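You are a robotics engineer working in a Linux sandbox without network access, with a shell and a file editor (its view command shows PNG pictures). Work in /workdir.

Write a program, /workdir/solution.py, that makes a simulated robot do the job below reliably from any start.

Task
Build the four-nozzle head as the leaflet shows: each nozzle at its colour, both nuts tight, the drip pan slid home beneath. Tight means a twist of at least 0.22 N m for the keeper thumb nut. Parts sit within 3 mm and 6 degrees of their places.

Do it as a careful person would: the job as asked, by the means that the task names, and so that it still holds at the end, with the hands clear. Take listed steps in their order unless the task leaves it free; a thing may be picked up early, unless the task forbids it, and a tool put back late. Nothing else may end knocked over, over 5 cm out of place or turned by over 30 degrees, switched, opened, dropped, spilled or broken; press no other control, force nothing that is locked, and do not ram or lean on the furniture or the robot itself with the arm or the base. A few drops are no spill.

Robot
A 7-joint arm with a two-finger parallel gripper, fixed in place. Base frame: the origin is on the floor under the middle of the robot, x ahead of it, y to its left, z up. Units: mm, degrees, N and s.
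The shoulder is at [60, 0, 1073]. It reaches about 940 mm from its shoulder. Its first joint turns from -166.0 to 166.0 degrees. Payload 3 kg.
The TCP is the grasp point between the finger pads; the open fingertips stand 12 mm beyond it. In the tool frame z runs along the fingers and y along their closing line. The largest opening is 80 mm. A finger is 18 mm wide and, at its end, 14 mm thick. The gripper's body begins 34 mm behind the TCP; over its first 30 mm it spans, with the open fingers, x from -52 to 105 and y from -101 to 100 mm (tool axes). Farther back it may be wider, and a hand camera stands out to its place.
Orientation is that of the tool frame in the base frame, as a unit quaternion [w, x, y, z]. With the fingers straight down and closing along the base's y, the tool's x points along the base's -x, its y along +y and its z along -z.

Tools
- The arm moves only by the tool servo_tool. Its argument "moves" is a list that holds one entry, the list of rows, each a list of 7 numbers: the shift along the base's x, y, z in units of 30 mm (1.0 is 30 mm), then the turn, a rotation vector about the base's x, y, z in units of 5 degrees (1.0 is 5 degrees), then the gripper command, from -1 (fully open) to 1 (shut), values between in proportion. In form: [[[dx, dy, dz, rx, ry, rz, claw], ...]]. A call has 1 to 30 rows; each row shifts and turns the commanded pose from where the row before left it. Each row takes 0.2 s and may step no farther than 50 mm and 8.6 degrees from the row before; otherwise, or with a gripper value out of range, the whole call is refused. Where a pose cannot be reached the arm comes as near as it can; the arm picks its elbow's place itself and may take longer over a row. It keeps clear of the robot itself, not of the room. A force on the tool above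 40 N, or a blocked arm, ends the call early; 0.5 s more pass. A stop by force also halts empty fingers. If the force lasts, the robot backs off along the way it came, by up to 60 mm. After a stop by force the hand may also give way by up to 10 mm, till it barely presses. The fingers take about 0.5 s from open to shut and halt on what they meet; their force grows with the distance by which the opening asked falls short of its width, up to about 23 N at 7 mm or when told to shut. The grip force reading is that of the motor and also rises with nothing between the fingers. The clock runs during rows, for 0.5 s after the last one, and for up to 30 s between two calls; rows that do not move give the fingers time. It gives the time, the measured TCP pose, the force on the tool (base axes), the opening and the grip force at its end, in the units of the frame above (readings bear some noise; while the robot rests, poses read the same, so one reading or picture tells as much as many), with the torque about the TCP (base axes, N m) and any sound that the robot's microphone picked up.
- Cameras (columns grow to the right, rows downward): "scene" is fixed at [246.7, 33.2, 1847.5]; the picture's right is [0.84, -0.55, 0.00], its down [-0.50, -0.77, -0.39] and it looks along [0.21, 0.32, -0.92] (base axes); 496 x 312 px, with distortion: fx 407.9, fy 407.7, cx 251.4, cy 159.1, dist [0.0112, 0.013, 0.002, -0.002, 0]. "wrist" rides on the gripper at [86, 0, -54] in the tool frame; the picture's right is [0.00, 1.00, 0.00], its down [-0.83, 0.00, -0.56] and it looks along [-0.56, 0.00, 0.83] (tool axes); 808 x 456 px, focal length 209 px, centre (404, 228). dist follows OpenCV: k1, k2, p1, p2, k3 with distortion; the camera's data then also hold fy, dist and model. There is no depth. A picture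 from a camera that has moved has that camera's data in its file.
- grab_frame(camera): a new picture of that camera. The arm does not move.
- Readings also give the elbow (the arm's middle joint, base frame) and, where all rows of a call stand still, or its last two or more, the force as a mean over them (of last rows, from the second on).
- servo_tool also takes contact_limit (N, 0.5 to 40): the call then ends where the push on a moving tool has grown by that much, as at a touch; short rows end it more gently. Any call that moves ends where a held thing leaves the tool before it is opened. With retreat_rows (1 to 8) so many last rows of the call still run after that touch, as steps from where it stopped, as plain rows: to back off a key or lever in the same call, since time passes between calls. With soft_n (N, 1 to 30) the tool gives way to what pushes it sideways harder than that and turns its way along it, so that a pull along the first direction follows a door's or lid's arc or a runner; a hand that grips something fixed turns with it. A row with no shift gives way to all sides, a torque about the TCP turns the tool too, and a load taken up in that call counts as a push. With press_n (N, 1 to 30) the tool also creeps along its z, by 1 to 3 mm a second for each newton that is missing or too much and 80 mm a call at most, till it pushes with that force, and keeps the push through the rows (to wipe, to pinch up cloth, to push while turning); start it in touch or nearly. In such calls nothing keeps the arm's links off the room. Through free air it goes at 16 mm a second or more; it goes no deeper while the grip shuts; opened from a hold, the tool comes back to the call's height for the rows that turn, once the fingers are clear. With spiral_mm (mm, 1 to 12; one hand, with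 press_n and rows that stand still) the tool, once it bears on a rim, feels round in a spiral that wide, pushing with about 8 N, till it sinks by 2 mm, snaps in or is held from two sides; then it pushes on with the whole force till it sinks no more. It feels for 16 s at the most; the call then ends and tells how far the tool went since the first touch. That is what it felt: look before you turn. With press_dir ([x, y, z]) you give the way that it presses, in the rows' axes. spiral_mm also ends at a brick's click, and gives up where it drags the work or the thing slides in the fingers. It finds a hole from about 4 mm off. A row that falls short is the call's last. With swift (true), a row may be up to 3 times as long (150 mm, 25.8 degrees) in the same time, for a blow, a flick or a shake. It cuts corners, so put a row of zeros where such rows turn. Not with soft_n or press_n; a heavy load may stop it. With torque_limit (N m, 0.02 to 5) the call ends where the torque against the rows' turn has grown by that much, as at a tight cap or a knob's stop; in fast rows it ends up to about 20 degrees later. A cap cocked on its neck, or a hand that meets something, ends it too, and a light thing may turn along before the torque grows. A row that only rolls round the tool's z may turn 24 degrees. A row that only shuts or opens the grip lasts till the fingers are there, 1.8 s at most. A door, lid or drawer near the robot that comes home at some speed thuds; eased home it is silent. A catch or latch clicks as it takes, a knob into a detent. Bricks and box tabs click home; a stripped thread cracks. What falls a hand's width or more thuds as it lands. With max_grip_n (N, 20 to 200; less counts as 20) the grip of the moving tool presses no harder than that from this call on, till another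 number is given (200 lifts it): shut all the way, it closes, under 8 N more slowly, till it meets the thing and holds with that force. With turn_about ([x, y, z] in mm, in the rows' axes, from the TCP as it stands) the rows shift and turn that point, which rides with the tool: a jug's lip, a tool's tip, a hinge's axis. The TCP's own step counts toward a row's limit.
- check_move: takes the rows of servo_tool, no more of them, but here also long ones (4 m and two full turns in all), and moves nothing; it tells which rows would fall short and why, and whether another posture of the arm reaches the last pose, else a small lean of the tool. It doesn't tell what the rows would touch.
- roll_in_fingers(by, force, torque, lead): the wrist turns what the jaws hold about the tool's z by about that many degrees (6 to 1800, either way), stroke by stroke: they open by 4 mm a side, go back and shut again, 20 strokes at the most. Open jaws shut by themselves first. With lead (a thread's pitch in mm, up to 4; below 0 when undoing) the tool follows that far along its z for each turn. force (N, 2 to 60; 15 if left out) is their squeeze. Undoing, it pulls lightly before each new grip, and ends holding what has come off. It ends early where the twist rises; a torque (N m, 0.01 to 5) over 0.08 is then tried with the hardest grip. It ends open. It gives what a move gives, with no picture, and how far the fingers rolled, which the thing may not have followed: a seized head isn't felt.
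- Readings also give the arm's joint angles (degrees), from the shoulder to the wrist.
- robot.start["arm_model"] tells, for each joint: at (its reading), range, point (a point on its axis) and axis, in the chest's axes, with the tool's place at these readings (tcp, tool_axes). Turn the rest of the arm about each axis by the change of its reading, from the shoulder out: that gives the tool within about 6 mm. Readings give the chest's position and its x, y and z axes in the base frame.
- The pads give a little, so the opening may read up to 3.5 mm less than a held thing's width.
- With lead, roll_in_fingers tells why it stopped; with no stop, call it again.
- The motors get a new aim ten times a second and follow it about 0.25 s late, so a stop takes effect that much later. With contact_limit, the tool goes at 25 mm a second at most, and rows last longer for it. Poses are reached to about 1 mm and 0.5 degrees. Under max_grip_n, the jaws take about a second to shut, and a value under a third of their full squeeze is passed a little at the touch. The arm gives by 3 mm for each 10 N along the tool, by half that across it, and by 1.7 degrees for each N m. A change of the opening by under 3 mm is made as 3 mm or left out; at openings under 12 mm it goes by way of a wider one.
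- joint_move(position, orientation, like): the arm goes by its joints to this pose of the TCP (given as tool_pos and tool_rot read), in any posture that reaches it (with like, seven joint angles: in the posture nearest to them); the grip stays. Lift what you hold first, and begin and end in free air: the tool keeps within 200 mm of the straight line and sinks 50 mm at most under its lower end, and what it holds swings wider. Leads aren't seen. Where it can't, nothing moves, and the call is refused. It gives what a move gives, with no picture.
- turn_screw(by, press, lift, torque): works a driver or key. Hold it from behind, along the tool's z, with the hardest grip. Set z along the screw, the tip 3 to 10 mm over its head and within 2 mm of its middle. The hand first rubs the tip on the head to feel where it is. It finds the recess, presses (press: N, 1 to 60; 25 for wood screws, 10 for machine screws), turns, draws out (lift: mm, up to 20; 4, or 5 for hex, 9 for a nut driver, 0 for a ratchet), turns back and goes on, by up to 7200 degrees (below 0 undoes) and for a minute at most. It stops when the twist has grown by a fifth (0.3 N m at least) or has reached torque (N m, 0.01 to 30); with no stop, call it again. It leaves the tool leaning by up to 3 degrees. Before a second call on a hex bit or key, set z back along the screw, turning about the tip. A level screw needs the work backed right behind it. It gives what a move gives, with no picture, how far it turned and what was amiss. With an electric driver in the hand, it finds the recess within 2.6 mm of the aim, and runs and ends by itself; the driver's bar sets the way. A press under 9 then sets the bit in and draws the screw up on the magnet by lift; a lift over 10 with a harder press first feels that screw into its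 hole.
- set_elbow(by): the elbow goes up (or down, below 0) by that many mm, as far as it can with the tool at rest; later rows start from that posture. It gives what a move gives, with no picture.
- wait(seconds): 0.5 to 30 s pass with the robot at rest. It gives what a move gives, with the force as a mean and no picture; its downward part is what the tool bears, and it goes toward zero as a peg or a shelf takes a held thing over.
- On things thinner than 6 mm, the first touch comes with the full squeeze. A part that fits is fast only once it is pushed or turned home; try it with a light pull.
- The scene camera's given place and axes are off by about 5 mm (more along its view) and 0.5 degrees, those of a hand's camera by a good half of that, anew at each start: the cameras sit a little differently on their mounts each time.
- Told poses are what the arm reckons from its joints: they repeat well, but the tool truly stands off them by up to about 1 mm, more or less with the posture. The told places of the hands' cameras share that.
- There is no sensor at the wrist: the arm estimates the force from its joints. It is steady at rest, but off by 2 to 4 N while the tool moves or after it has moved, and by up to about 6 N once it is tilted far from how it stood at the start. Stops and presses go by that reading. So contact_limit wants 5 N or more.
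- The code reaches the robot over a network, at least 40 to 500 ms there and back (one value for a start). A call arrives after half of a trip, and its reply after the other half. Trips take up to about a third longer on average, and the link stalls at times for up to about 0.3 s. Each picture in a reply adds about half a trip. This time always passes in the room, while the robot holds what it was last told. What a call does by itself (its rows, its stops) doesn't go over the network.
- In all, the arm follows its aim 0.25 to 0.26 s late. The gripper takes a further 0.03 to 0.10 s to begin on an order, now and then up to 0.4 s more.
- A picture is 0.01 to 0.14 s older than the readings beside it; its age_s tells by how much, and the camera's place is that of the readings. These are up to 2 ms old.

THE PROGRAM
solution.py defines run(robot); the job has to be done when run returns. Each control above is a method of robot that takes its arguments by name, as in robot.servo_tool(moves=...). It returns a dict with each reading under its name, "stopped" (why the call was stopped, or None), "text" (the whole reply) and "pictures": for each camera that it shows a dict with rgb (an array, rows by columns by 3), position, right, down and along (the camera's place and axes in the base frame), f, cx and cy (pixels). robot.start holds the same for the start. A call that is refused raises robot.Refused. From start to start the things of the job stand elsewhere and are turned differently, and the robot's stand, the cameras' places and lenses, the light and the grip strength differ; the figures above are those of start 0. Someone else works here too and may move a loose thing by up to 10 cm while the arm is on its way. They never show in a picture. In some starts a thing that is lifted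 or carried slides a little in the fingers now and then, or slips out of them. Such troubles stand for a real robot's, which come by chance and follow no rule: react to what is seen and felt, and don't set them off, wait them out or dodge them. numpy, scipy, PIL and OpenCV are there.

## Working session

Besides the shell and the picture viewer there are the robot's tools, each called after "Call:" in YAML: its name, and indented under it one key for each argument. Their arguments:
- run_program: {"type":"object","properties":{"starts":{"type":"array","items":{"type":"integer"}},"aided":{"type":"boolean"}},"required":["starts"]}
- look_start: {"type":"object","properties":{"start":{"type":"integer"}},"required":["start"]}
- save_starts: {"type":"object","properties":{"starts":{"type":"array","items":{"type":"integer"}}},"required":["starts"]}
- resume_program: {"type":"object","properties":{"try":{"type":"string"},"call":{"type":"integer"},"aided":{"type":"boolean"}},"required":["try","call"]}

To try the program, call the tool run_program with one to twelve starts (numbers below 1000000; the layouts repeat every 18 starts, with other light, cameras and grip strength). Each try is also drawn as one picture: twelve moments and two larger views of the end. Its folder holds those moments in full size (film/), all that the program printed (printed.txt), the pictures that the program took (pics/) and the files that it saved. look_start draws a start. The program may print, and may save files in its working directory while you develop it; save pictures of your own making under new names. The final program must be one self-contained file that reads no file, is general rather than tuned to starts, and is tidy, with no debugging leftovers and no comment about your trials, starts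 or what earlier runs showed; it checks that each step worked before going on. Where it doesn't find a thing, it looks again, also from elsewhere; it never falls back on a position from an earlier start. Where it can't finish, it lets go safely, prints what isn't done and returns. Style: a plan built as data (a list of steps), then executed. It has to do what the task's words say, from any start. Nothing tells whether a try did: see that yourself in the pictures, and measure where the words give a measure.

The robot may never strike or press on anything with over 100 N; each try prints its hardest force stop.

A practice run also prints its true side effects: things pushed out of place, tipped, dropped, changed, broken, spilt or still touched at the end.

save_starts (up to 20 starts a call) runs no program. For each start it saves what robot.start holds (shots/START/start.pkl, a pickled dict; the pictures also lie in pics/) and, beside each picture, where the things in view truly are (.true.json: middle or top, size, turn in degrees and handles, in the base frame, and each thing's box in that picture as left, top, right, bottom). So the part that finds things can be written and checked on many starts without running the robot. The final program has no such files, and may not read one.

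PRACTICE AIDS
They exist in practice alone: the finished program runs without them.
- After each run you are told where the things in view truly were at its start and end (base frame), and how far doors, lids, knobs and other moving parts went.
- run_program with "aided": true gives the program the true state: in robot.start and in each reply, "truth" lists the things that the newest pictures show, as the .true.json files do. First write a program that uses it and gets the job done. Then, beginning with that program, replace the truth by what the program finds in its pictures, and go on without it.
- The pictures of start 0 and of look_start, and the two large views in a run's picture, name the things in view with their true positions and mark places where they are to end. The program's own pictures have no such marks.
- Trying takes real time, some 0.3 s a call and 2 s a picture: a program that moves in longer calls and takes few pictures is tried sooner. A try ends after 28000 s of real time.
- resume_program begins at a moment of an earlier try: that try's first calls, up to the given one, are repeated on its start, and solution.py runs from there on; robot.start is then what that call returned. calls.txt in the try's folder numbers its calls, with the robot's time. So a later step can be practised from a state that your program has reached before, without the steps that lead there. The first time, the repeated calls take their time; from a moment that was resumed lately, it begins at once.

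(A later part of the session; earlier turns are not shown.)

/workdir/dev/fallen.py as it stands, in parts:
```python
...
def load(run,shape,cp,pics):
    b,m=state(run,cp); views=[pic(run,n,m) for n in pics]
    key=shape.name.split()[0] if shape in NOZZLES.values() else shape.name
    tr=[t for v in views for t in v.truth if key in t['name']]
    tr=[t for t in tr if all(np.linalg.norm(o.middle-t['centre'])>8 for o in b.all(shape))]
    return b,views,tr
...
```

```bash
cd /workdir && n=$(grep -n "STEP seat guide bush 1" runs/043_start3029/log.txt | head -1 | cut -d: -f1); sed -n "1,${n}p" runs/043_start3029/log.txt | awk '/STEP slide/{f=1} f' | grep -v "picture" | cut -c1-190 | head -170
```

```text
STEP slide the drip pan home
  checkpoint 20 cpu 18.63
carry drip pan True 17.03 [603.47 105.76 757.31 133.53   8.  ] 45.01
  #21 17r  t 56.40 [603.7, 105.8, 799.2] F [0.2, -0.2, 0.8] o 41.90 0.00 j [ -20  121   29   37 -145]
refit drip pan [573.17 136.69 740.2 ] yaw 43.74 lean 0.00 0.86 154 by [-1.06  0.15  0.03]
  #23 3r  t 58.50 [602.2, 105.4, 764.5] F [0.2, 0.1, 1.8] o 28.10 0.10 j [ -17  120   31   34 -147]
  #24 3r  t 59.90 [602.0, 105.9, 756.9] F [0.2, -0.4, 2.7] o 28.10 0.10 j [ -17  120   32   33 -147]
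refit drip pan [573.51 136.19 740.71] yaw 43.79 lean 0.00 0.78 285 by [ 0.34 -0.49  0.51]
  #26 1r  t 61.70 [601.9, 105.8, 756.9] F [0.1, -0.5, 2.8] o 11.60 34.10 j [ -17  120   32   33 -147]
gripped 11.60 [-38.84  -0.52  22.18] [ 0.05  0.06 -0.27]
  #27 2r  t 63.00 [601.6, 106.0, 792.9] F [0.6, -0.9, -0.1] o 11.60 34.50 j [ -18  121   28   36 -145]
  #28 20r  t 65.00 [532.5, 160.9, 838.5] F [0.4, -1.0, 0.8] o 0.00 26.60 j [ -23  136   30   31 -118] stopped in row 5: the held thing left the tool; the commanded pose is now the measured o
TROUBLE the part slipped out of the fingers
  #29 1r  t 66.00 [532.7, 160.9, 838.7] F [0.4, -1.3, 1.1] o 0.00 26.30 j [ -23  136   30   31 -118]
  #30 3r  t 67.40 [532.3, 160.7, 863.0] F [0.1, 0.1, 0.8] o 0.00 26.80 j [ -24  136   26   34 -115]
  #31 27r  t 74.10 [504.6, 206.9, 929.9] F [0.6, -0.5, 1.2] o 79.90 0.10 j [-27 137  14  42  66]
  #33 15r  t 78.50 [498.6, 165.5, 930.0] F [1.5, -0.4, 0.6] o 79.90 0.00 j [-23 137  -2  48 -14]
  #35 14r  t 82.70 [540.6, 159.5, 929.5] F [0.6, 0.0, 0.7] o 79.90 0.10 j [-18 137 -10  36 -98]
found drip pan 0.99 0.91 [530.14 178.83 740.26] yaw 27.48 lean 0.00
found drip pan 0.76 0.92 [530.23 178.65 740.36] yaw 27.48 lean 0.83
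found drip pan 0.75 0.93 [530.22 178.64 740.36] yaw 27.48 lean 0.83
found drip pan 0.61 0.51 [580.03 204.75 740.15] yaw -152.49 lean 0.00
carry drip pan True 17.46 [549.72 141.17 757.39 117.48   8.  ] 45.01
  #37 8r  t 88.20 [549.2, 141.4, 800.0] F [-0.2, -0.5, 1.8] o 41.90 0.00 j [ -14  132   29   28 -126]
refit drip pan [529.33 179.15 740.44] yaw 27.63 lean 0.00 0.86 154 by [-0.81  0.32  0.19]
  #39 3r  t 90.20 [548.2, 142.3, 765.9] F [-1.0, -1.0, 1.4] o 27.70 0.20 j [ -10  131   32   25 -128]
  #40 3r  t 91.70 [547.8, 142.9, 757.5] F [-0.6, -0.9, 1.5] o 27.70 0.10 j [ -10  130   33   24 -129]
  #41 1r  t 92.70 [549.1, 141.5, 757.7] F [-0.5, -0.7, 1.5] o 27.70 0.00 j [ -10  130   33   24 -129]
refit drip pan [529.49 178.46 741.04] yaw 27.69 lean 0.00 0.78 285 by [ 0.16 -0.69  0.6 ]
  #43 1r  t 94.50 [548.8, 141.4, 757.5] F [-1.0, -1.2, 2.3] o 11.60 33.50 j [ -10  130   33   24 -129]
gripped 11.60 [-38.93  -0.02  22.89] [-0.01 -0.01 -0.68]
  #44 2r  t 95.80 [548.5, 141.3, 793.3] F [0.2, 0.0, 0.1] o 11.60 34.10 j [ -12  132   29   28 -126]
  #45 18r  t 99.20 [375.2, 287.2, 934.0] F [0.2, -1.3, 1.3] o 0.00 26.00 j [  0 156   5  27 -23] stopped in row 12: the held thing left the tool; the commanded pose is now the measured one
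TROUBLE the part slipped out of the fingers
  #46 1r  t 100.20 [375.2, 287.3, 934.1] F [0.3, -1.2, 1.4] o 0.00 26.50 j [  0 156   5  27 -23]
  #47 3r  t 101.60 [374.7, 287.2, 958.7] F [-0.2, -0.7, 0.2] o 0.00 26.60 j [  0 155   5  31 -22]
  #48 16r  t 106.10 [360.6, 324.0, 930.0] F [0.2, -0.3, 1.3] o 79.90 0.00 j [ 12 146  14  40  66]
  #50 14r  t 110.20 [371.0, 283.0, 930.2] F [0.3, -0.6, 0.0] o 79.90 0.00 j [ 10 146  -2  47 -14]
  #52 14r  t 114.40 [411.9, 292.7, 930.1] F [0.0, -1.3, 0.5] o 79.90 0.00 j [  7 146 -13  35 -97]
found drip pan 0.58 0.76 [406.96  92.51 741.19] yaw -130.26 lean 4.47
found drip pan 0.56 0.25 [438.76 129.43 740.15] yaw -130.19 lean 0.00
found drip pan 0.46 0.22 [455.77 149.57 740.18] yaw -130.12 lean 0.00
found drip pan 0.41 0.08 [410.99 124.65 739.97] yaw 33.12 lean 0.00
carry drip pan True 16.33 [375.43 119.19 762.13 -40.26   8.  ] 45.01
  #54 30r  t 124.60 [375.0, 121.1, 846.4] F [1.4, -0.3, 0.6] o 41.60 0.00 j [ 32 169 -18  13  79]
  #55 1r  t 125.90 [374.7, 120.9, 804.3] F [0.9, -0.3, 0.9] o 41.60 0.00 j [ 30 162 -64  12 114]
refit drip pan [408.08  91.65 741.38] yaw -130.08 lean 4.47 0.60 154 by [ 1.12 -0.86  0.19]
  #57 3r  t 128.20 [376.8, 118.7, 769.9] F [0.4, -0.3, 1.0] o 27.70 0.10 j [-16 159 -67   1 119]
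  #58 3r  t 129.60 [377.0, 118.0, 762.1] F [0.3, -0.7, 1.1] o 27.70 0.10 j [-23 158 -67  -1 120]
refit drip pan [407.71  91.97 741.93] yaw -130.01 lean 4.47 0.58 286 by [-0.37  0.32  0.55]
  #60 1r  t 131.40 [377.0, 118.2, 762.1] F [0.4, -0.7, 0.9] o 11.60 34.60 j [-23 158 -67  -1 120]
gripped 11.60 [-36.94   0.22  25.41] [ 0.07  0.66 -0.06]
  #61 2r  t 132.60 [376.4, 117.9, 797.8] F [0.6, 0.0, -0.7] o 11.60 33.80 j [-15 164 -49   5 102]
  #62 14r  t 136.30 [327.0, 327.1, 795.0] F [-0.1, -0.7, 0.4] o 11.60 33.70 j [  4 150 -66   0  60]
hold [-37.05   0.15  25.27] [-36.94   0.    25.41] -0.09 0.57 0.57 129 slide 0.20
near [ 0.13 -1.5   0.68] 0.94 72
  #64 3r  t 138.60 [326.3, 325.8, 786.0] F [-0.3, -0.1, 0.6] o 11.60 34.20 j [ -1 149 -71  -2  65]
  #65 1r  t 139.60 [326.4, 325.8, 786.1] F [-0.4, 0.0, 0.8] o 11.60 34.30 j [  0 149 -71  -2  65]
  #66 3r {'contact_limit': 12} t 141.10 [326.6, 326.0, 769.2] F [0.4, 0.1, 1.5] o 11.60 34.20 j [ -8 145 -81  -5  75]
  #67 1r  t 142.10 [326.6, 325.9, 767.5] F [0.2, 0.1, 1.4] o 11.60 33.60 j [ -9 144 -82  -5  77]
advance 0.50 0.27 -0.10
  #68 1r  t 143.20 [326.7, 325.6, 767.2] F [0.5, -0.1, 3.3] o 11.60 34.20 j [-10 144 -84  -5  79]
advance 2.00 1.47 1.80
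short -0.53 [ 0.4  -0.66 -0.53]
  #69 1r  t 144.20 [326.5, 325.5, 767.2] F [0.1, -0.4, 2.8] o 11.60 34.30 j [-10 144 -83  -5  78]
  #70 7r {'contact_limit': 15} t 146.00 [331.7, 330.0, 767.2] F [0.0, -0.8, 1.7] o 11.60 34.10 j [ -7 144 -78  -4  73] stopped in row 4: the force on the tool changed by as much as was asked
  #71 1r  t 147.20 [326.4, 326.1, 768.0] F [0.9, 0.2, 0.2] o 11.60 33.70 j [-12 144 -85  -6  81]
TROUBLE the drip pan catches on its way in
  #72 1r  t 148.20 [326.8, 325.9, 768.0] F [1.3, -0.1, 0.4] o 11.60 34.10 j [-12 144 -86  -6  81]
  #73 3r  t 149.60 [326.3, 326.2, 792.9] F [0.2, 0.8, 0.2] o 11.60 34.10 j [  1 150 -68  -1  62]
  #74 14r  t 154.20 [-74.9, 631.0, 799.9] F [-0.6, -0.3, 0.7] o 11.60 34.20 j [ 27 109 -49  30  67]
hold [-37.02   0.25  25.22] [-37.05   0.    25.27] -0.38 0.61 0.61 131 slide 0.38
  #76 2r  t 156.20 [-74.5, 631.5, 778.2] F [0.3, -0.9, 1.5] o 11.60 33.90 j [ 25 108 -51  29  68]
  #77 3r {'contact_limit': 12} t 157.80 [-74.6, 632.2, 761.2] F [-0.5, -1.4, 4.7] o 11.60 33.40 j [ 24 106 -51  28  69]
  #78 1r  t 158.80 [-74.6, 632.5, 761.2] F [-0.6, -0.3, 9.3] o 11.60 33.90 j [ 24 106 -51  28  69]
advance 0.50 4.51 4.60
  #79 2r  t 160.80 [-74.7, 633.2, 761.5] F [0.1, -0.6, 0.9] o 11.60 34.20 j [ 24 106 -51  28  68]
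  #80 1r  t 162.10 [-74.7, 633.2, 761.6] F [0.0, -0.6, 1.8] o 21.40 0.00 j [ 24 106 -51  28  68]
  #81 3r  t 163.50 [-74.6, 632.8, 803.4] F [-0.4, 0.0, 0.5] o 21.40 0.10 j [ 27 108 -48  31  66]
carry drip pan True 18.85 [-75.07 632.11 757.14  70.28   8.  ] 45.01
  #82 4r  t 165.40 [-75.2, 632.8, 799.7] F [0.0, -0.4, 0.4] o 41.60 0.10 j [ 30 107 -44  34  62]
refit drip pan [-59.34 677.03 740.06] yaw -20.17 lean 0.00 0.47 153 by [1.41 4.97 0.06]
  #84 3r  t 167.70 [-74.1, 637.6, 772.5] F [1.0, 0.1, 1.2] o 27.70 0.10 j [ 27 104 -46  33  63] stops so far: 1, the hardest at 40 N stopped in row 3: the force on the tool passed its limit 
TROUBLE the arm was stopped: stopped in row 3: the force on the tool passed its limit at 40 N (the readings are from after the stop); the commanded pose is now the measured one
  #85 1r  t 168.90 [-74.0, 637.6, 772.7] F [1.1, 0.2, 1.2] o 37.60 0.10 j [ 27 104 -46  33  63] stops so far: 1, the hardest at 40 N
  #86 1r  t 169.90 [-74.0, 637.6, 772.7] F [1.1, 0.3, 1.2] o 37.60 0.10 j [ 27 104 -46  33  63] stops so far: 1, the hardest at 40 N
  #87 3r  t 171.40 [-74.1, 637.5, 798.1] F [-0.2, -0.6, 1.5] o 37.60 0.10 j [ 29 106 -44  34  62] stops so far: 1, the hardest at 40 N
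carry drip pan True 18.84 [-73.97 637.19 757.2   69.83   8.  ] 45.01
  #88 4r  t 173.10 [-74.1, 637.7, 798.8] F [-0.3, -0.5, 1.5] o 41.60 0.20 j [ 29 106 -44  35  62] stops so far: 1, the hardest at 40 N
refit drip pan [-59.48 677.06 740.21] yaw -20.12 lean 0.00 0.56 153 by [-0.14  0.03  0.15]
  #90 3r  t 175.10 [-73.6, 637.9, 765.4] F [-0.5, 0.0, 1.9] o 27.70 0.00 j [ 26 104 -46  32  63] stops so far: 1, the hardest at 40 N
  #91 3r  t 176.60 [-74.0, 637.1, 757.1] F [-0.2, 0.0, 2.6] o 27.70 0.00 j [ 26 104 -46  32  64] stops so far: 1, the hardest at 40 N
refit drip pan [-59.51 677.18 740.08] yaw -20.13 lean 0.00 0.47 284 by [-0.03  0.11 -0.13]
  #93 1r  t 178.40 [-73.9, 637.4, 757.5] F [-0.1, 0.2, 2.6] o 11.60 34.00 j [ 26 104 -46  32  64] stops so far: 1, the hardest at 40 N
gripped 11.60 [-39.51   0.17  23.59] [ 0.19  0.16 -0.19]
  #94 2r  t 179.60 [-74.5, 636.9, 793.4] F [0.7, 0.5, 1.2] o 11.60 34.70 j [ 28 106 -44  34  62] stops so far: 1, the hardest at 40 N
  #95 14r  t 183.30 [326.9, 326.2, 795.7] F [-0.1, 0.1, 0.3] o 11.60 34.20 j [ 12 152 -47   4  43] stops so far: 1, the hardest at 40 N
hold [-38.62  -0.13  22.4 ] [-39.51   0.    23.59] 3.10 0.55 0.55 132 slide 4.52
near [ 0.01 -1.13  0.79] 0.93 72
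  #97 3r  t 185.60 [326.4, 325.5, 792.8] F [0.1, 0.0, 0.4] o 11.60 34.20 j [  0 151 -58  -1  54] stops so far: 1, the hardest at 40 N
hold [-37.73   0.38  21.36] [-38.62   0.    22.4 ] 1.23 0.50 0.50 133 slide 2.22
near [ 0.04 -1.88  0.97] 0.93 74
  #99 4r  t 188.10 [326.1, 325.4, 782.9] F [0.0, -0.4, 0.8] o 11.60 34.10 j [-12 148 -72  -6  68] stops so far: 1, the hardest at 40 N
  #100 3r {'contact_limit': 12} t 189.60 [326.3, 325.8, 765.5] F [-1.2, 0.2, -0.3] o 11.60 33.40 j [-28 146 -73 -13  73] stops so far: 1, the hardest at 40 N
  #101 1r  t 190.70 [326.1, 325.4, 763.2] F [-1.4, 0.0, 0.3] o 11.60 33.70 j [-29 146 -72 -14  73] stops so far: 1, the hardest at 40 N
advance 0.50 0.09 0.60
  #102 1r  t 191.70 [326.3, 325.5, 762.5] F [-1.2, 0.2, 1.5] o 11.60 34.10 j [-30 146 -72 -15  72] stops so far: 1, the hardest at 40 N
advance 2.00 0.89 1.80
  #103 1r  t 192.70 [327.0, 326.3, 762.3] F [-1.3, 0.5, 5.0] o 11.60 34.40 j [-31 146 -71 -15  72] stops so far: 1, the hardest at 40 N
advance 3.50 2.19 5.30
short -1.31 [ 1.    0.27 -1.31]
  #104 1r  t 193.80 [327.4, 326.0, 762.8] F [-0.7, 0.4, 0.3] o 11.60 34.40 j [-29 146 -72 -14  73] stops so far: 1, the hardest at 40 N
  #105 5r {'contact_limit': 15} t 195.60 [332.8, 331.5, 762.5] F [-1.2, 0.1, 2.3] o 11.60 33.90 j [-18 144 -78  -9  76] stops so far: 1, the hardest at 40 N stopped in row 5: the force on th
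  #106 1r  t 196.70 [327.3, 327.0, 763.1] F [-0.1, -0.1, 1.0] o 11.60 34.10 j [-29 146 -71 -15  71] stops so far: 1, the hardest at 40 N
TROUBLE the drip pan catches on its way in
  #107 1r  t 197.70 [327.6, 327.3, 763.9] F [0.1, -0.2, 0.6] o 11.60 33.20 j [-28 146 -72 -14  72] stops so far: 1, the hardest at 40 N
  #108 3r  t 199.20 [327.4, 326.5, 788.4] F [-0.1, 0.0, 0.8] o 11.60 34.10 j [ -9 149 -69  -5  64] stops so far: 1, the hardest at 40 N
  #109 14r  t 202.90 [-75.9, 630.8, 794.4] F [0.4, 0.3, 0.7] o 11.60 34.00 j [ 21 110 -46  26  66] stops so far: 1, the hardest at 40 N
hold [-37.66   0.27  21.43] [-37.73   0.    21.36] -0.99 0.53 0.53 133 slide 1.20
  #111 2r  t 205.00 [-75.8, 631.0, 774.4] F [-0.3, 0.1, 1.5] o 11.60 33.70 j [ 20 108 -46  26  66] stops so far: 1, the hardest at 40 N
  #112 3r {'contact_limit': 12} t 206.60 [-75.6, 631.3, 756.6] F [-0.4, -0.2, 1.0] o 11.60 33.80 j [ 19 107 -47  24  67] stops so far: 1, the hardest at 40 N
  #113 1r  t 207.70 [-76.0, 631.6, 756.6] F [-0.2, -1.2, 5.2] o 11.60 34.10 j [ 20 107 -48  25  67] stops so far: 1, the hardest at 40 N
advance 0.50 2.53 4.20
  #114 1r  t 208.70 [-76.1, 631.7, 756.6] F [-0.2, -0.4, 1.9] o 11.60 34.30 j [ 20 107 -48  25  67] stops so far: 1, the hardest at 40 N
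  #115 1r  t 209.90 [-76.1, 631.7, 756.6] F [-0.2, -0.5, 1.9] o 21.80 0.20 j [ 20 107 -48  25  67] stops so far: 1, the hardest at 40 N
  #116 3r  t 211.30 [-76.1, 631.3, 798.7] F [-0.8, -0.6, 1.0] o 21.80 0.00 j [ 23 110 -45  28  65] stops so far: 1, the hardest at 40 N
carry drip pan True 18.85 [-76.57 630.67 757.14  70.56   8.  ] 45.01
  #117 4r  t 213.30 [-76.7, 630.8, 799.2] F [-0.4, 0.6, 0.6] o 41.60 0.00 j [ 26 108 -40  32  60] stops so far: 1, the hardest at 40 N
refit drip pan [-62.63 673.26 740.15] yaw -18.89 lean 0.00 0.46 153 by [-0.19  2.57  0.15]
  #119 3r  t 215.30 [-76.9, 632.7, 765.9] F [-0.3, 0.2, 2.0] o 27.70 0.00 j [ 24 106 -42  30  61] stops so far: 1, the hardest at 40 N
  #120 3r  t 216.80 [-76.9, 632.7, 757.5] F [-0.7, 0.3, 2.0] o 27.70 0.10 j [ 23 105 -43  29  61] stops so far: 1, the hardest at 40 N
  #121 1r  t 217.80 [-76.1, 633.7, 757.9] F [-1.1, 0.1, 1.8] o 27.70 0.00 j [ 23 105 -43  30  61] stops so far: 1, the hardest at 40 N
refit drip pan [-62.61 673.09 740.24] yaw -18.88 lean 0.00 0.43 286 by [ 0.02 -0.17  0.1 ]
  #123 1r  t 219.60 [-76.2, 633.5, 757.7] F [-1.2, -0.1, 1.7] o 11.60 33.60 j [ 23 105 -43  30  61] stops so far: 1, the hardest at 40 N
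gripped 11.60 [-38.76  -0.14  23.74] [ 0.08 -0.09 -0.41]
  #124 2r  t 220.80 [-76.1, 633.6, 793.3] F [-0.3, 0.4, -0.1] o 11.60 33.70 j [ 26 107 -40  32  59] stops so far: 1, the hardest at 40 N
  #125 14r  t 223.40 [169.8, 445.8, 793.6] F [0.1, 0.5, 0.5] o 0.00 26.50 j [ 14 145 -46   9  58] stops so far: 1, the hardest at 40 N stopped in row 9: the held thing left the tool; the com
TROUBLE the part slipped out of the fingers
  #126 1r  t 224.40 [169.8, 445.8, 793.7] F [0.3, 0.5, 1.1] o 0.00 26.10 j [ 14 145 -46   9  58] stops so far: 1, the hardest at 40 N
  #127 3r  t 225.90 [169.7, 445.6, 818.5] F [-0.2, -0.2, 0.8] o 0.00 26.70 j [ 20 147 -40  12  53] stops so far: 1, the hardest at 40 N
  #128 13r  t 229.70 [153.4, 464.4, 929.8] F [1.1, -0.1, 0.6] o 79.50 0.10 j [ 38 140  10  41  69] stops so far: 1, the hardest at 40 N
  #130 14r  t 233.90 [183.4, 434.8, 929.5] F [1.1, -0.4, 1.2] o 79.50 0.00 j [ 38 140  -3  48 -13] stops so far: 1, the hardest at 40 N
  #132 15r  t 238.30 [213.2, 465.0, 929.9] F [0.1, -0.5, 1.2] o 79.50 0.10 j [ 38 140 -16  37 -95] stops so far: 1, the hardest at 40 N
found drip pan 0.80 0.45 [101.47 555.06 740.01] yaw -27.88 lean 0.00
found drip pan 0.61 0.32 [121.51 544.51 739.94] yaw -27.86 lean 0.00
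found drip pan 0.60 0.33 [ 80.44 566.17 739.97] yaw -27.82 lean 0.00
found drip pan 0.48 0.31 [ 43.79 585.52 740.01] yaw 152.17 lean 0.00
carry drip pan True -inf None None
carry drip pan False -inf None None
carry keeper bar False 18.48 [157.7  445.45 755.   125.12   0.  ] 19.66
  #134 13r  t 245.40 [156.1, 444.7, 797.3] F [0.2, -0.3, 1.6] o 65.30 0.00 j [ 28 143 -30  20 -25] stops so far: 1, the hardest at 40 N
refit keeper bar [156.66 445.68 739.84] yaw 125.03 lean 0.00 0.87 150 by [-1.04  0.23  0.01]
  #136 3r  t 247.50 [155.6, 445.0, 763.0] F [0.0, -1.3, 2.4] o 51.50 0.10 j [ 22 141 -36  17 -20] stops so far: 1, the hardest at 40 N
  #137 3r  t 248.90 [156.0, 445.5, 755.1] F [0.4, -1.7, 2.3] o 51.50 0.10 j [ 20 141 -38  16 -19] stops so far: 1, the hardest at 40 N
refit keeper bar [156.61 445.67 739.96] yaw 125.02 lean 0.00 0.72 278 by [-0.05 -0.01  0.13]
  #139 1r  t 251.30 [155.8, 445.2, 755.0] F [0.5, -1.9, 2.3] o 35.60 34.20 j [ 20 141 -38  16 -19] stops so far: 1, the hardest at 40 N
gripped 35.60 [ 0.04 -0.57 15.63] [-0.29 -0.18 -0.6 ]
  #140 2r  t 252.50 [155.6, 444.6, 791.0] F [0.2, -0.6, -1.8] o 35.60 34.00 j [ 27 143 -32  20 -24] stops so far: 1, the hardest at 40 N
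  #141 22r  t 258.20 [658.6, 211.9, 797.2] F [0.1, -0.2, -0.9] o 35.60 33.50 j [  9 107 -10  35   6] stops so far: 1, the hardest at 40 N
hold [-0.27  0.41 19.94] [ 0.04  0.   15.63] -0.31 0.47 0.65 134 slide 5.20
  #143 2r  t 260.30 [658.2, 214.5, 780.5] F [-0.5, -0.3, 0.1] o 35.60 33.70 j [  9 106 -10  35   6] stops so far: 1, the hardest at 40 N
  #144 3r {'contact_limit': 12} t 261.90 [658.2, 214.6, 760.6] F [-0.4, -0.2, 0.0] o 35.60 33.30 j [  9 105 -11  33   7] stops so far: 1, the hardest at 40 N
  #145 1r  t 262.90 [658.3, 214.7, 759.3] F [-0.5, 0.0, 0.3] o 35.60 33.90 j [  9 105 -11  33   7] stops so far: 1, the hardest at 40 N
advance 0.50 -0.14 0.30
  #146 1r  t 263.90 [658.4, 214.8, 759.2] F [-0.2, 0.3, 2.3] o 35.60 33.20 j [  8 105 -11  33   7] stops so far: 1, the hardest at 40 N
advance 2.00 1.26 2.30
  #147 1r  t 264.90 [658.9, 215.5, 759.1] F [-0.4, -0.1, 0.3] o 35.60 33.90 j [  9 105 -11  33   7] stops so far: 1, the hardest at 40 N
  #148 1r  t 266.20 [659.0, 215.6, 759.3] F [-0.4, -0.1, 2.5] o 45.50 0.10 j [  9 105 -11  33   7] stops so far: 1, the hardest at 40 N
  #149 3r  t 267.60 [657.9, 215.2, 800.5] F [0.1, -0.9, 0.9] o 45.50 0.00 j [ 10 107 -10  37   6] stops so far: 1, the hardest at 40 N
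carry drip pan True 18.97 [ 81.63 517.55 757.14  62.12   8.  ] 45.01
```

View /workdir/runs/043_start3032/film.png

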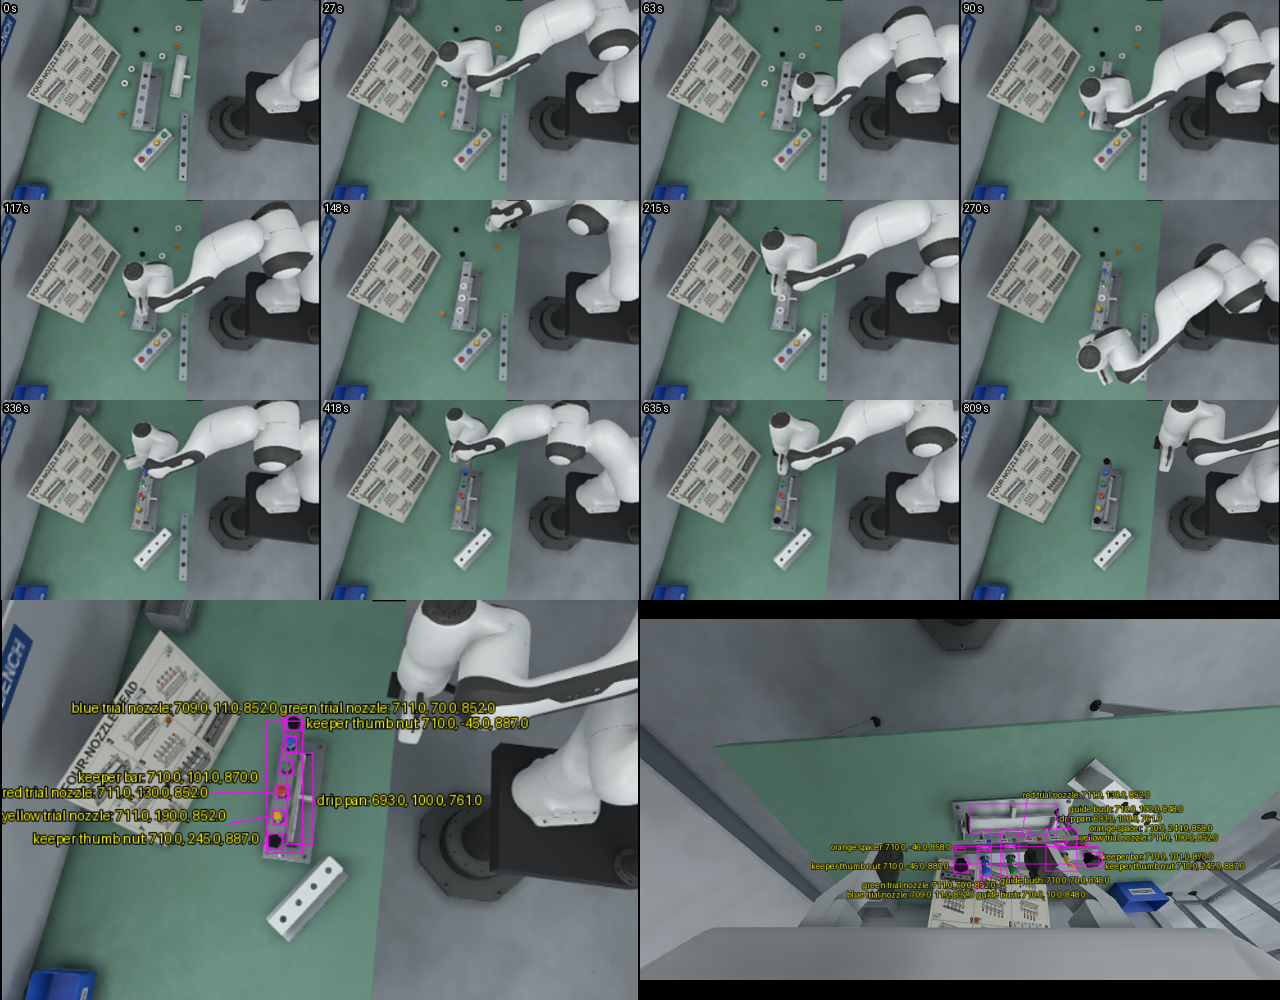

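```bash
cd /workdir && n=$(grep -n "STEP seat guide bush 1" runs/043_start3029/log.txt | head -1 | cut -d: -f1); sed -n "1,${n}p" runs/043_start3029/log.txt | awk '/STEP slide/{f=1} f' | grep -v "picture" | cut -c1-150 | tail -n +170 | grep -v "^  #"; cat > tmp/mv.py <<'E'
import pickle,sys,cv2,numpy as np
run=sys.argv[1]; ims=[]
for n in sys.argv[2:]:
    cam,pic,o,t=pickle.load(open(f'/workdir/runs/{run}/v{int(n):03d}.pkl','rb'))
    im=cv2.resize(pic['rgb'][60:400,200:620,::-1],(630,510)); cv2.putText(im,n,(5,25),0,0.9,(0,255,255),2); ims.append(im)
while len(ims)%2: ims.append(ims[0]*0)
cv2.imwrite('/workdir/tmp/m.png',np.vstack([np.hstack(ims[i:i+2]) for i in range(0,len(ims),2)]))
E
python tmp/mv.py 043_start3029 38 56 63 89 96 131
```

```text
carry drip pan True 18.97 [ 81.63 517.55 757.14  62.12   8.  ] 45.01
gone drip pan [101.47 555.06 740.01] yaw -27.88 lean 0.00 0.89
TROUBLE something on the bench has been moved
found drip pan 0.99 0.90 [150.39 597.12 740.54] yaw 137.97 lean 0.00
found drip pan 0.76 0.60 [131.34 614.35 740.42] yaw -42.04 lean 0.00
found drip pan 0.72 0.62 [172.13 577.58 740.39] yaw -42.03 lean 0.00
found drip pan 0.62 0.55 [194.95 557.01 740.39] yaw -42.03 lean 0.00
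carry drip pan True -inf None None
carry drip pan False 19.49 [178.51 628.32 755.54  47.97   0.  ] 30.15
refit drip pan [150.19 597.4  740.57] yaw 138.03 lean 0.00 0.82 168 by [-0.2   0.28  0.03]
refit drip pan [150.26 597.35 740.45] yaw 138.00 lean 0.00 0.82 321 by [ 0.07 -0.05 -0.12]
gripped 11.90 [42.42  0.32 15.32] [-1.06  0.74 -0.22]
hold [42.58  0.   15.1 ] [42.42  0.   15.32] 0.25 0.70 0.70 150 slide 0.33
advance 0.50 1.26 2.70
carry drip pan True 17.01 [ 95.21 595.53 757.14 210.16   8.  ] 45.01
refit drip pan [ 57.41 572.89 739.76] yaw 120.47 lean 0.00 0.78 152 by [-1.11 -1.32 -0.24]
refit drip pan [ 57.16 572.78 739.79] yaw 120.23 lean 0.00 0.63 283 by [-0.24 -0.11  0.03]
gripped 11.60 [-39.53  -0.09  22.71] [ 0.1   0.31 -0.3 ]
hold [-39.83   0.44  22.77] [-39.53   0.    22.71] 0.32 0.77 0.77 127 slide 0.61
near [ 0.06 -1.3   0.83] 0.97 68
advance 0.50 0.19 0.30
advance 2.00 0.69 3.00
advance 3.50 2.09 6.20
short -1.41 [ 0.42  1.   -1.41]
advance 0.50 2.43 7.57
pan 30 28.84 1.93
seated drip pan [-0.53 -0.23 -0.05] 0.72 116
STEP seat guide bush 1
```

View /workdir/tmp/m.png

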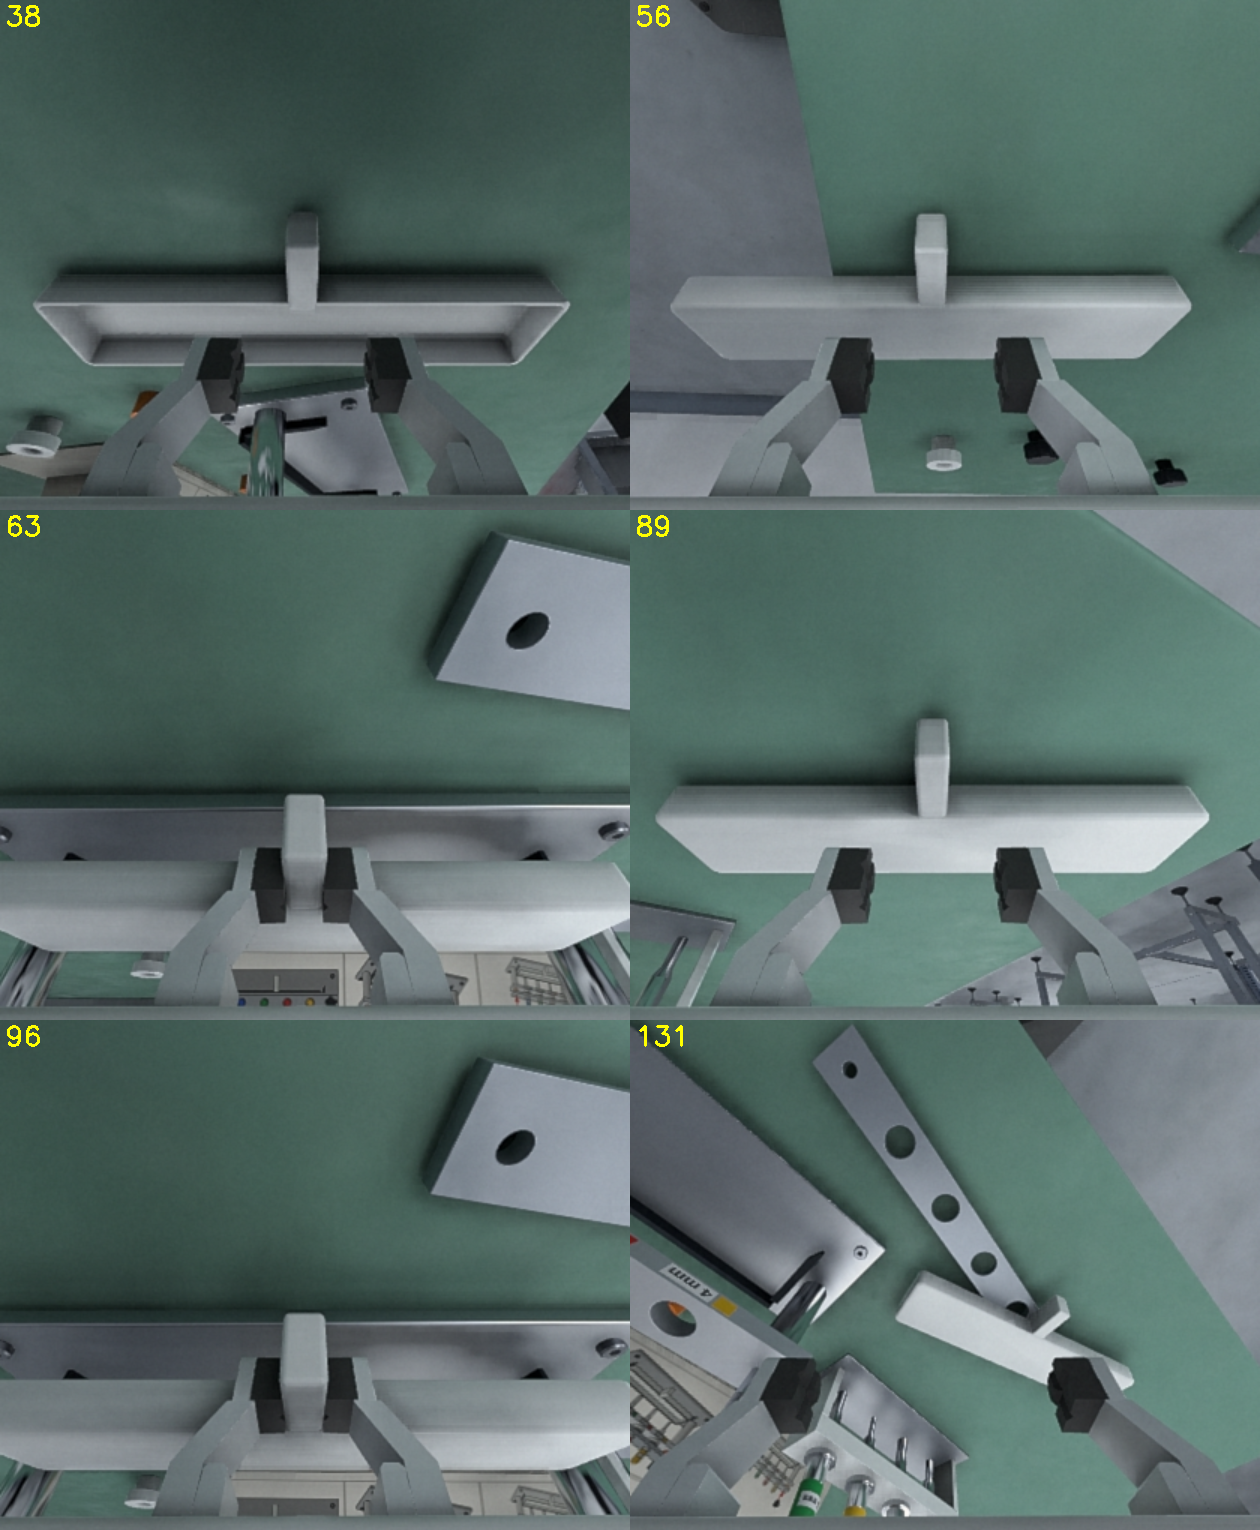

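```bash
cd /workdir && cat src/e_plan.py
```

```text
# ---------------------------------------------------------------- choosing grasps and ways

# point: where the pads meet the part. floor: the height on it that the fingertips keep above while
# it is built in. tilts: the fingers' leans that suit building it in.
Grip = namedtuple("Grip", "point width floor tilts")
GRIPS = {PAN: Grip((0, -42, 14), 12, 4, (8, 16)), BUSH: Grip((0, 0, 20), 34, 15.5, (-16, 16)),
         SPACER: Grip((0, 0, 10), 22, 3, (-16, 16)), KEEPER: Grip((0, 0, 7), 36, 3.5, (-3, 3)),
         NUT: Grip((0, 0, 24), 33, 12, (-2, 2)),
         **{nozzle: Grip((0, 0, 43), 19, 31, (-75, 48)) for nozzle in NOZZLES.values()}}
TILTS = (0, 8, -8, 15, -15, 22, -22, 28, -28, 34, -34, -40, -45, -50)
HEADINGS, SHARES = np.arange(0, 360, 15), np.linspace(0.125, 1, 8)
HOVER, SLACK, TIP_ROOM, EASY_REACH = 42.0, 16.0, 3.0, 560.0
Carry = namedtuple("Carry", "grasp goal heading")


def lean_of(T, heading):
    """How far the top of a pose's z axis leans towards the heading."""
    return bearing((T[2, 2], T[:3, 2] @ towards(heading)))


def centred(in_hand, shape):
    """A part's pose in the hand once the pads have closed on it, which squares it up between them."""
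    T = in_hand.copy()
    if not isinstance(shape, Turned):
        across = T[:3, 0 if shape is PAN else 1]
        square = rotation_onto(across, (0, np.sign(across[1]), 0))
    else:
        square = rotation_onto(T[:3, 2], T[:3, 2] * (1, 0, 1))
    T = pose(rotation=square) @ T
    T[1, 3] = 0.0
    return T


def release_for(in_hand, goal, heading):
    """The stance at this heading that puts the held part's origin and axis where the goal has them."""
    s = stance(goal[:3, 3], heading, wrapped(bearing(-in_hand[[2, 0], 2]) - lean_of(goal, heading)))
    return moved(s, goal[:3, 3] - (tool(s) @ in_hand)[:3, 3])


def heading_for(in_hand, goal):
    """The heading that turns a held bar or pan as the goal has it."""
    return bearing(goal[:3, :3] @ in_hand[1, :3]) - 90


def tip_room(s):
    """The height of the fingertips' lowest corner."""
    return s[2] - FINGERTIP * np.cos(np.radians(s[4])) - 9 * abs(np.sin(np.radians(s[4])))


def headings_at(part):
    """The headings from which the fingers can close on a part as it lies."""
    if not isinstance(part.shape, Turned):
        first = bearing(part.T[:3, 1 if part.shape is PAN else 0])
    elif abs(part.T[2, 2]) < 0.97:
        first = bearing(part.T[:3, 2])
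    else:
        return HEADINGS + bearing(part.middle - SHOULDER)
    return [first, first + 180]


def raised(s, z, swerve):
    """The stance at this height over another, drawn in or pushed out as far as the arm's reach asks."""
    inward = towards(bearing(SHOULDER - s[:3]) + swerve) * np.sign(apart(s, SHOULDER) - EASY_REACH)
    options = [moved(np.r_[s[:2], z, s[3:]], pull * inward) for pull in range(0, 200, 20)]
    least_room = min(0.0, wrist_of(s)[1] - 0.1)
    return next((option for option in options
                 if all(wrist_of(t)[1] > least_room for t in between(s, option, 36, 9))), options[0])


class Planner:
    """Chooses stances and ways that keep clear of the bench's things and of the arm's limits."""

    def __init__(self, bench):
        self.bench = bench

    def worth(self, s, opening, rise, target, but=()):
        """How good a stance is to go down to from so far above, with the target in sight."""
        room = min(wrist_of(moved(s, h * UP))[1] for h in (0, rise))
        gaps = []
        for h in np.r_[0:rise:14, rise]:
            gaps.append(self.bench.clearance(moved(s, h * UP), opening, but))
            if gaps[-1] < 1:
                return -np.inf
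        eye = (tool(moved(s, 20 * UP)) @ CAMERA)[:3, 3]
        near = [thing for thing in self.bench.things if apart(thing.middle, target) < 12 or thing in but]
        hidden = any(block.hides(target[None], eye, 2)[0] for block in self.bench.blocks(*near)
                     if block.distance(target) > 8)
        turned = abs(s[3] - bearing(s[:3] - SHOULDER))
        return min(*gaps[1:], 9) + 4 * min(room, 1) - turned / 50 - abs(s[4]) / 8 - 8 * hidden

    def carry(self, part, places, rise, final, alongs=(0,)):
        """The best grasp of a part for one of the places, each a goal pose and a heading or None.

        final says that it is to be built in there; alongs are the places along a bar to try.
        """
        grip, best, best_worth = GRIPS[part.shape], None, -np.inf
        opening, floor = grip.width + SLACK, part.footing + TIP_ROOM
        if part.shape in (BUSH, NUT) and part.T[2, 2] < -0.9:
            grip, floor = grip._replace(point=(0, 0, 0)), floor + 10
        for along, tilt in itertools.product(alongs, TILTS):
            point, picks = apply(part.T, np.add(grip.point, (along, 0, 0))), []
            for heading in headings_at(part):
                s = stance(point, heading, tilt)
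                in_hand = inverse(tool(s)) @ part.T
                ends = [(release_for(in_hand, goal, heading_for(in_hand, goal) if h is None else h), goal)
                        for goal, h in places]
                low, high = grip.tilts if final else (-52, 40)
                ends = [(end, goal) for end, goal in ends if low - 0.5 <= end[4] <= high + 0.5]
                if ends:
                    end, goal = ends[0]
                    floors = (floor, goal[2, 3] + grip.floor if final else TABLE + TIP_ROOM)
                    back = max(0, *((z - tip_room(at)) / np.cos(np.radians(at[4]))
                                    for z, at in zip(floors, (s, end)) if at[4] > -55))
                    s = moved(s, -back * tool(s)[:3, 2])
                    if back < (15 if part.shape in NOZZLES.values() else 12):
                        picks.append((self.worth(s, opening, HOVER, point) - abs(along) / 10, s, ends))
            for worth, s, ends in sorted(picks, key=lambda pick: -pick[0])[:2]:
                in_hand = inverse(tool(s)) @ part.T
                for rank, (end, goal) in enumerate(ends):
                    if worth + 13 - rank / 8 <= best_worth or worth == -np.inf:
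                        break
                    end = moved(release_for(in_hand, goal, end[3]), 4 * UP)
                    total = worth - rank / 8 + self.worth(end, grip.width + 10, rise, goal[:3, 3] + 5 * UP, [part])
                    if total > best_worth:
                        best, best_worth = Carry(s, goal, end[3]), total
            if best_worth > 22 - abs(tilt) / 3 - abs(along) / 5:
                break
        note("carry", part.shape.name, final, best_worth, best and best.grasp, best and best.heading)
        return best

    def free(self, part, T):
        """Whether a part at this pose would lie clear of the other things and of the table's edge."""
        inland = self.bench.from_edge(apply(T, part.shape.skin)).min()
        margin = 50 if isinstance(part.shape, Turned) else 20
        return inland > margin and self.bench.gap(part.shape, T, [part]) > 18

    def can_raise(self, part, T):
        """Whether a round part lying at this pose leaves the hand room to lean in over its head."""
        grip, head = GRIPS[part.shape], bearing(T[:3, 2])
        point = apply(T, grip.point) * (1, 1, 0) + (TABLE + 20) * UP
        return all(self.worth(stance(point, *way), grip.width + SLACK, HOVER, point, [part]) > -2
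                   for way in ((head, -50), (head + 180, 34)))

    def resting_places(self, part):
        """Lists of places on the table from which a part is easier to build in, the best list first."""
        shape, free = part.shape, functools.partial(self.free, part)

        def spots(room, count):
            return [(*spot[:2], bearing(spot - SHOULDER)) for spot in self.bench.free_spots(part, room, count)]

        if not isinstance(shape, Turned):
            turns = (-90, -60, -120, -30, 0, -150, 30) if shape is PAN else range(0, 360, 30)
            goals = [flat(x, y, azimuth + turned) for x, y, azimuth in spots(130, 20) for turned in turns]
            yield [(goal, None) for goal in goals if free(goal)]
            return
        for lean in () if shape in NOZZLES.values() else (0, 14):
            goals = [(flat(x, y, azimuth + turned + side) @ shape.resting(lean), azimuth + turned)
                     for x, y, azimuth in spots(55, 5) for turned in (0, 180, 45, -45, 90, -90, 135)
                     for side in ((0, 180) if lean else (0,))]
            yield [(goal, heading) for goal, heading in goals if free(goal)]
        lean = angle(part.T[:3, 2], UP)
        lying = 97 if lean > 110 else min(set(shape.leans()) - {0, 180}, key=lambda other: abs(other - lean))
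        if lean > 30 or shape in NOZZLES.values():
            goals = (flat(x, y, azimuth + turned) @ shape.resting(lying)
                     for x, y, azimuth in spots(100, 30) for turned in (90, -90, 60, -60, 120, -120))
            goals = itertools.islice((goal for goal in goals if free(goal) and self.can_raise(part, goal)), 16)
            yield [(goal, bearing(goal[:3, 2]) + side) for goal in goals for side in (0, 180)]

    def removal(self, part):
        """The grasp, and the place to set it down, by which a part is best moved; None if there is none."""
        alongs = (0, 20, -20) if part.shape is KEEPER else (0,)
        return next(filter(None, (self.carry(part, places, HOVER, False, alongs)
                                  for places in self.resting_places(part))), None)

    def any_grasp(self, part):
        """Some stance and slack with which the fingers get round a part as it lies, however tightly; or None.

        A nozzle taken askew swings round as they close, so it needs room for that.
        """
        shape, long = part.shape, part.shape in NOZZLES.values()
        alongs = (20, -12, 43, -38) if long else shape.middle[2:]
        for slack, high, ahead in itertools.product((SLACK, 7), (False, True), (0, 6, -6)):
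            grasps = []
            for along, turned, tilt in itertools.product(alongs, HEADINGS, TILTS):
                point, heading = apply(part.T, (0, 0, along)), bearing(part.T[:3, 2]) + turned
                s = stance(point + ahead * towards(heading), heading, tilt)
                s[2] += max(0.0, (point[2] - 4 if high else part.footing + TIP_ROOM) - tip_room(s))
                in_hand = inverse(tool(s)) @ part.T
                skew = abs(in_hand[1, 2])
                worth = self.worth(s, GRIPS[shape].width + slack, HOVER, point) - 12 * skew - abs(along - 20) / 10
                if worth > -np.inf and (not long or skew < 0.1 or skew < 0.9 and
                                        self.bench.gap(shape, tool(s) @ centred(in_hand, shape), [part]) > 0):
                    grasps.append((worth, s))
            if grasps:
                note("pinch", shape.name, slack, high, ahead, *max(grasps, key=lambda entry: entry[0]))
                return max(grasps, key=lambda entry: entry[0])[1], slack
        return None

    def pinch(self, part):
        """Any grasp of a round part, its slack, and the stance that lays the part as it lies on a free spot."""
        if found := self.any_grasp(part):
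            grasp, slack = found
            in_hand = centred(inverse(tool(grasp)) @ part.T, part.shape)
            opening, middle = GRIPS[part.shape].width + SLACK, apply(in_hand, part.shape.middle)
            for spot, turned in itertools.product(self.bench.free_spots(part, 100, 8), (0, 180, 90, -90)):
                end = stance(spot + (grasp[2] - part.footing + TABLE - spot[2]) * UP,
                             bearing(spot - SHOULDER) + turned, grasp[4])
                end = moved(end, (spot - apply(tool(end), middle)) * (1, 1, 0))
                if (self.free(part, tool(end) @ in_hand)
                        and self.worth(moved(end, 4 * UP), opening, HOVER, spot, [part]) > 0):
                    return grasp, slack, end
        return None

    def slides(self, part, distances):
        """The level shifts that keep a part on the table and bring it no nearer to anything on the way."""
        bench, outline = self.bench, apply(part.T, part.shape.skin)
        least = min(8.0, bench.gap(part.shape, part.T, [part]) - 1)
        shifts = [distance * towards(way) for distance in distances for way in HEADINGS]
        return [shift for shift in shifts if bench.from_edge(outline + shift).min() > 0
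                and all(bench.gap(part.shape, shifted(part.T, k * shift), [part]) > least for k in SHARES)]

    def sweep(self, part):
        """Two stances between which the shut fingers push a round part into the open; None if there are none."""
        bench = self.bench
        walls = [block for thing in bench.things if thing.shape in (FRAME, CADDY, LEAFLET)
                 for block in thing.blocks]

        def room(shift):
            return min(bench.from_edge(part.middle + shift),
                       *(wall.distance(part.middle + shift + 70 * UP) for wall in walls))

        alongs = (5, 35, -30) if part.shape in NOZZLES.values() else part.shape.middle[2:]
        shifts = [shift for shift in self.slides(part, (45, 90)) if room(shift) > room(0) + 12]
        shifts.sort(key=room, reverse=True)
        for back, shift, along in itertools.product((30, 23, 40, 72, 97), shifts, alongs):
            point, way = apply(part.T, (0, 0, along)), unit(shift)
            stroke = shift + min(back - 18, 20) * way
            for tilt, turned in itertools.product((0, 20, -20, 34, -34, -46), (0, 180, 90, -90)):
                start = stance(point - back * way, bearing(way) + turned, tilt)
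                start[2] += part.footing + 4 - tip_room(start)
                if (self.worth(start, 0, HOVER, point) > -np.inf and
                        all(bench.clearance(moved(start, k * stroke), 0, [part]) > 1 for k in SHARES)):
                    note("sweep", part.shape.name, along, back, room(0), room(shift), start, stroke)
                    return start, moved(start, stroke)
        return None

    def drag(self, part):
        """A grasp near the end of a bar, and a place to draw it to, over the table, where it is easier to take."""
        alongs = (60, -60, 120, -120, 145, -145)

        def ease(shift):
            point = apply(part.T, (0, 0, 16)) + shift
            worths = [self.worth(stance(point, heading), GRIPS[part.shape].width + SLACK, HOVER, point, [part])
                      for heading in headings_at(part)]
            return max(*worths, -20 - abs(apart(point, SHOULDER) - EASY_REACH) / 5) - np.linalg.norm(shift) / 40

        for shift in sorted(self.slides(part, (50, 110, 170)), key=ease, reverse=True)[:15]:
            carry = self.carry(part, [(shifted(part.T, shift), None)], HOVER, False, alongs)
            if carry and all(self.bench.clearance(moved(carry.grasp, k * shift), 40, [part]) > 1 for k in SHARES):
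                return carry
        return None

    def clear(self, path, opening, part, in_hand):
        """Whether the hand and what it holds can follow the path; the ends may be tighter."""
        stances = [s for a, b in itertools.pairwise(path) for s in between(a, b, 18, 9)]
        least_room = min(0.0, wrist_of(path[0])[1] - 0.2, wrist_of(path[-1])[1] - 0.2)
        for s in stances[len(stances) // 2:] + stances[:len(stances) // 2]:
            out = min(apart(s, end) + 2 * np.abs(s[3:] - end[3:]).sum() for end in (path[0], path[-1]))
            margin = min(0.5 + out / 3, 12)
            if self.bench.clearance(s, opening, [part], least_room) < margin:
                return False
            if part and out > 1:
                T = tool(s) @ in_hand
                height = apply(T, part.shape.skin)[:, 2].min() - TABLE
                if min(self.bench.gap(part.shape, T, [part]), height) < margin:
                    return False
        return True

    def direct_way(self, start, end, opening, part, in_hand):
        """A clear way between two stances: up or down, across, and up or down again; or None.

        The empty hand keeps to the higher end's level. A held part is kept low for as long as that is clear.
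        """
        low, high = sorted((start[2], end[2]))
        heights = np.r_[low:1240:20] if part else np.r_[high:1240:20, high - 20:low - 20:-20]
        middle = (start + end) / 2
        middle[:2] = (SHOULDER + EASY_REACH * towards(bearing(middle[:3] - SHOULDER)))[:2]
        detours = [], [np.r_[middle[:4], 0]], [np.r_[middle[:3], start[3:]], np.r_[middle[:3], end[3:]]]
        for swerve, z in itertools.product((0, 50, -50), heights):
            for detour in detours:
                path = [start, raised(start, z, swerve), *(np.r_[s[:2], z, s[3:]] for s in detour),
                        raised(end, z, swerve), end]
                if self.clear(path, opening, part, in_hand):
                    for share in (0.85, 0.7, 0.55, 0.4, 0.25) if part and z > start[2] + 20 else ():
                        corner = path[1] + share * (path[2] - path[1])
                        late = [start, np.r_[corner[:2], start[2], corner[3:]], corner, *path[2:]]
                        if self.clear(late, opening, part, in_hand):
                            return late[1:]
                    return path[1:]
        return None

    def way_out(self, s, *load):
        """The nearest stance beside this one from which the hand can rise with nothing over it."""
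        beside = (moved(s, distance * towards(way)) for distance in (0, 40, 90) for way in range(0, 360, 45))
        return next((t for t in beside if self.clear([s, t, raised(t, max(t[2], 1020), 0)], *load)), s)

    def way(self, start, end, opening, part=None, in_hand=None):
        """A clear way between two stances, with a step aside at its ends if need be."""
        load = opening, part, in_hand
        if path := self.direct_way(start, end, *load):
            return path
        first, last = self.way_out(start, *load), self.way_out(end, *load)
        if path := self.direct_way(first, last, *load):
            return [first, *path, end]
        raise Trouble("there is no clear way for the hand")
```

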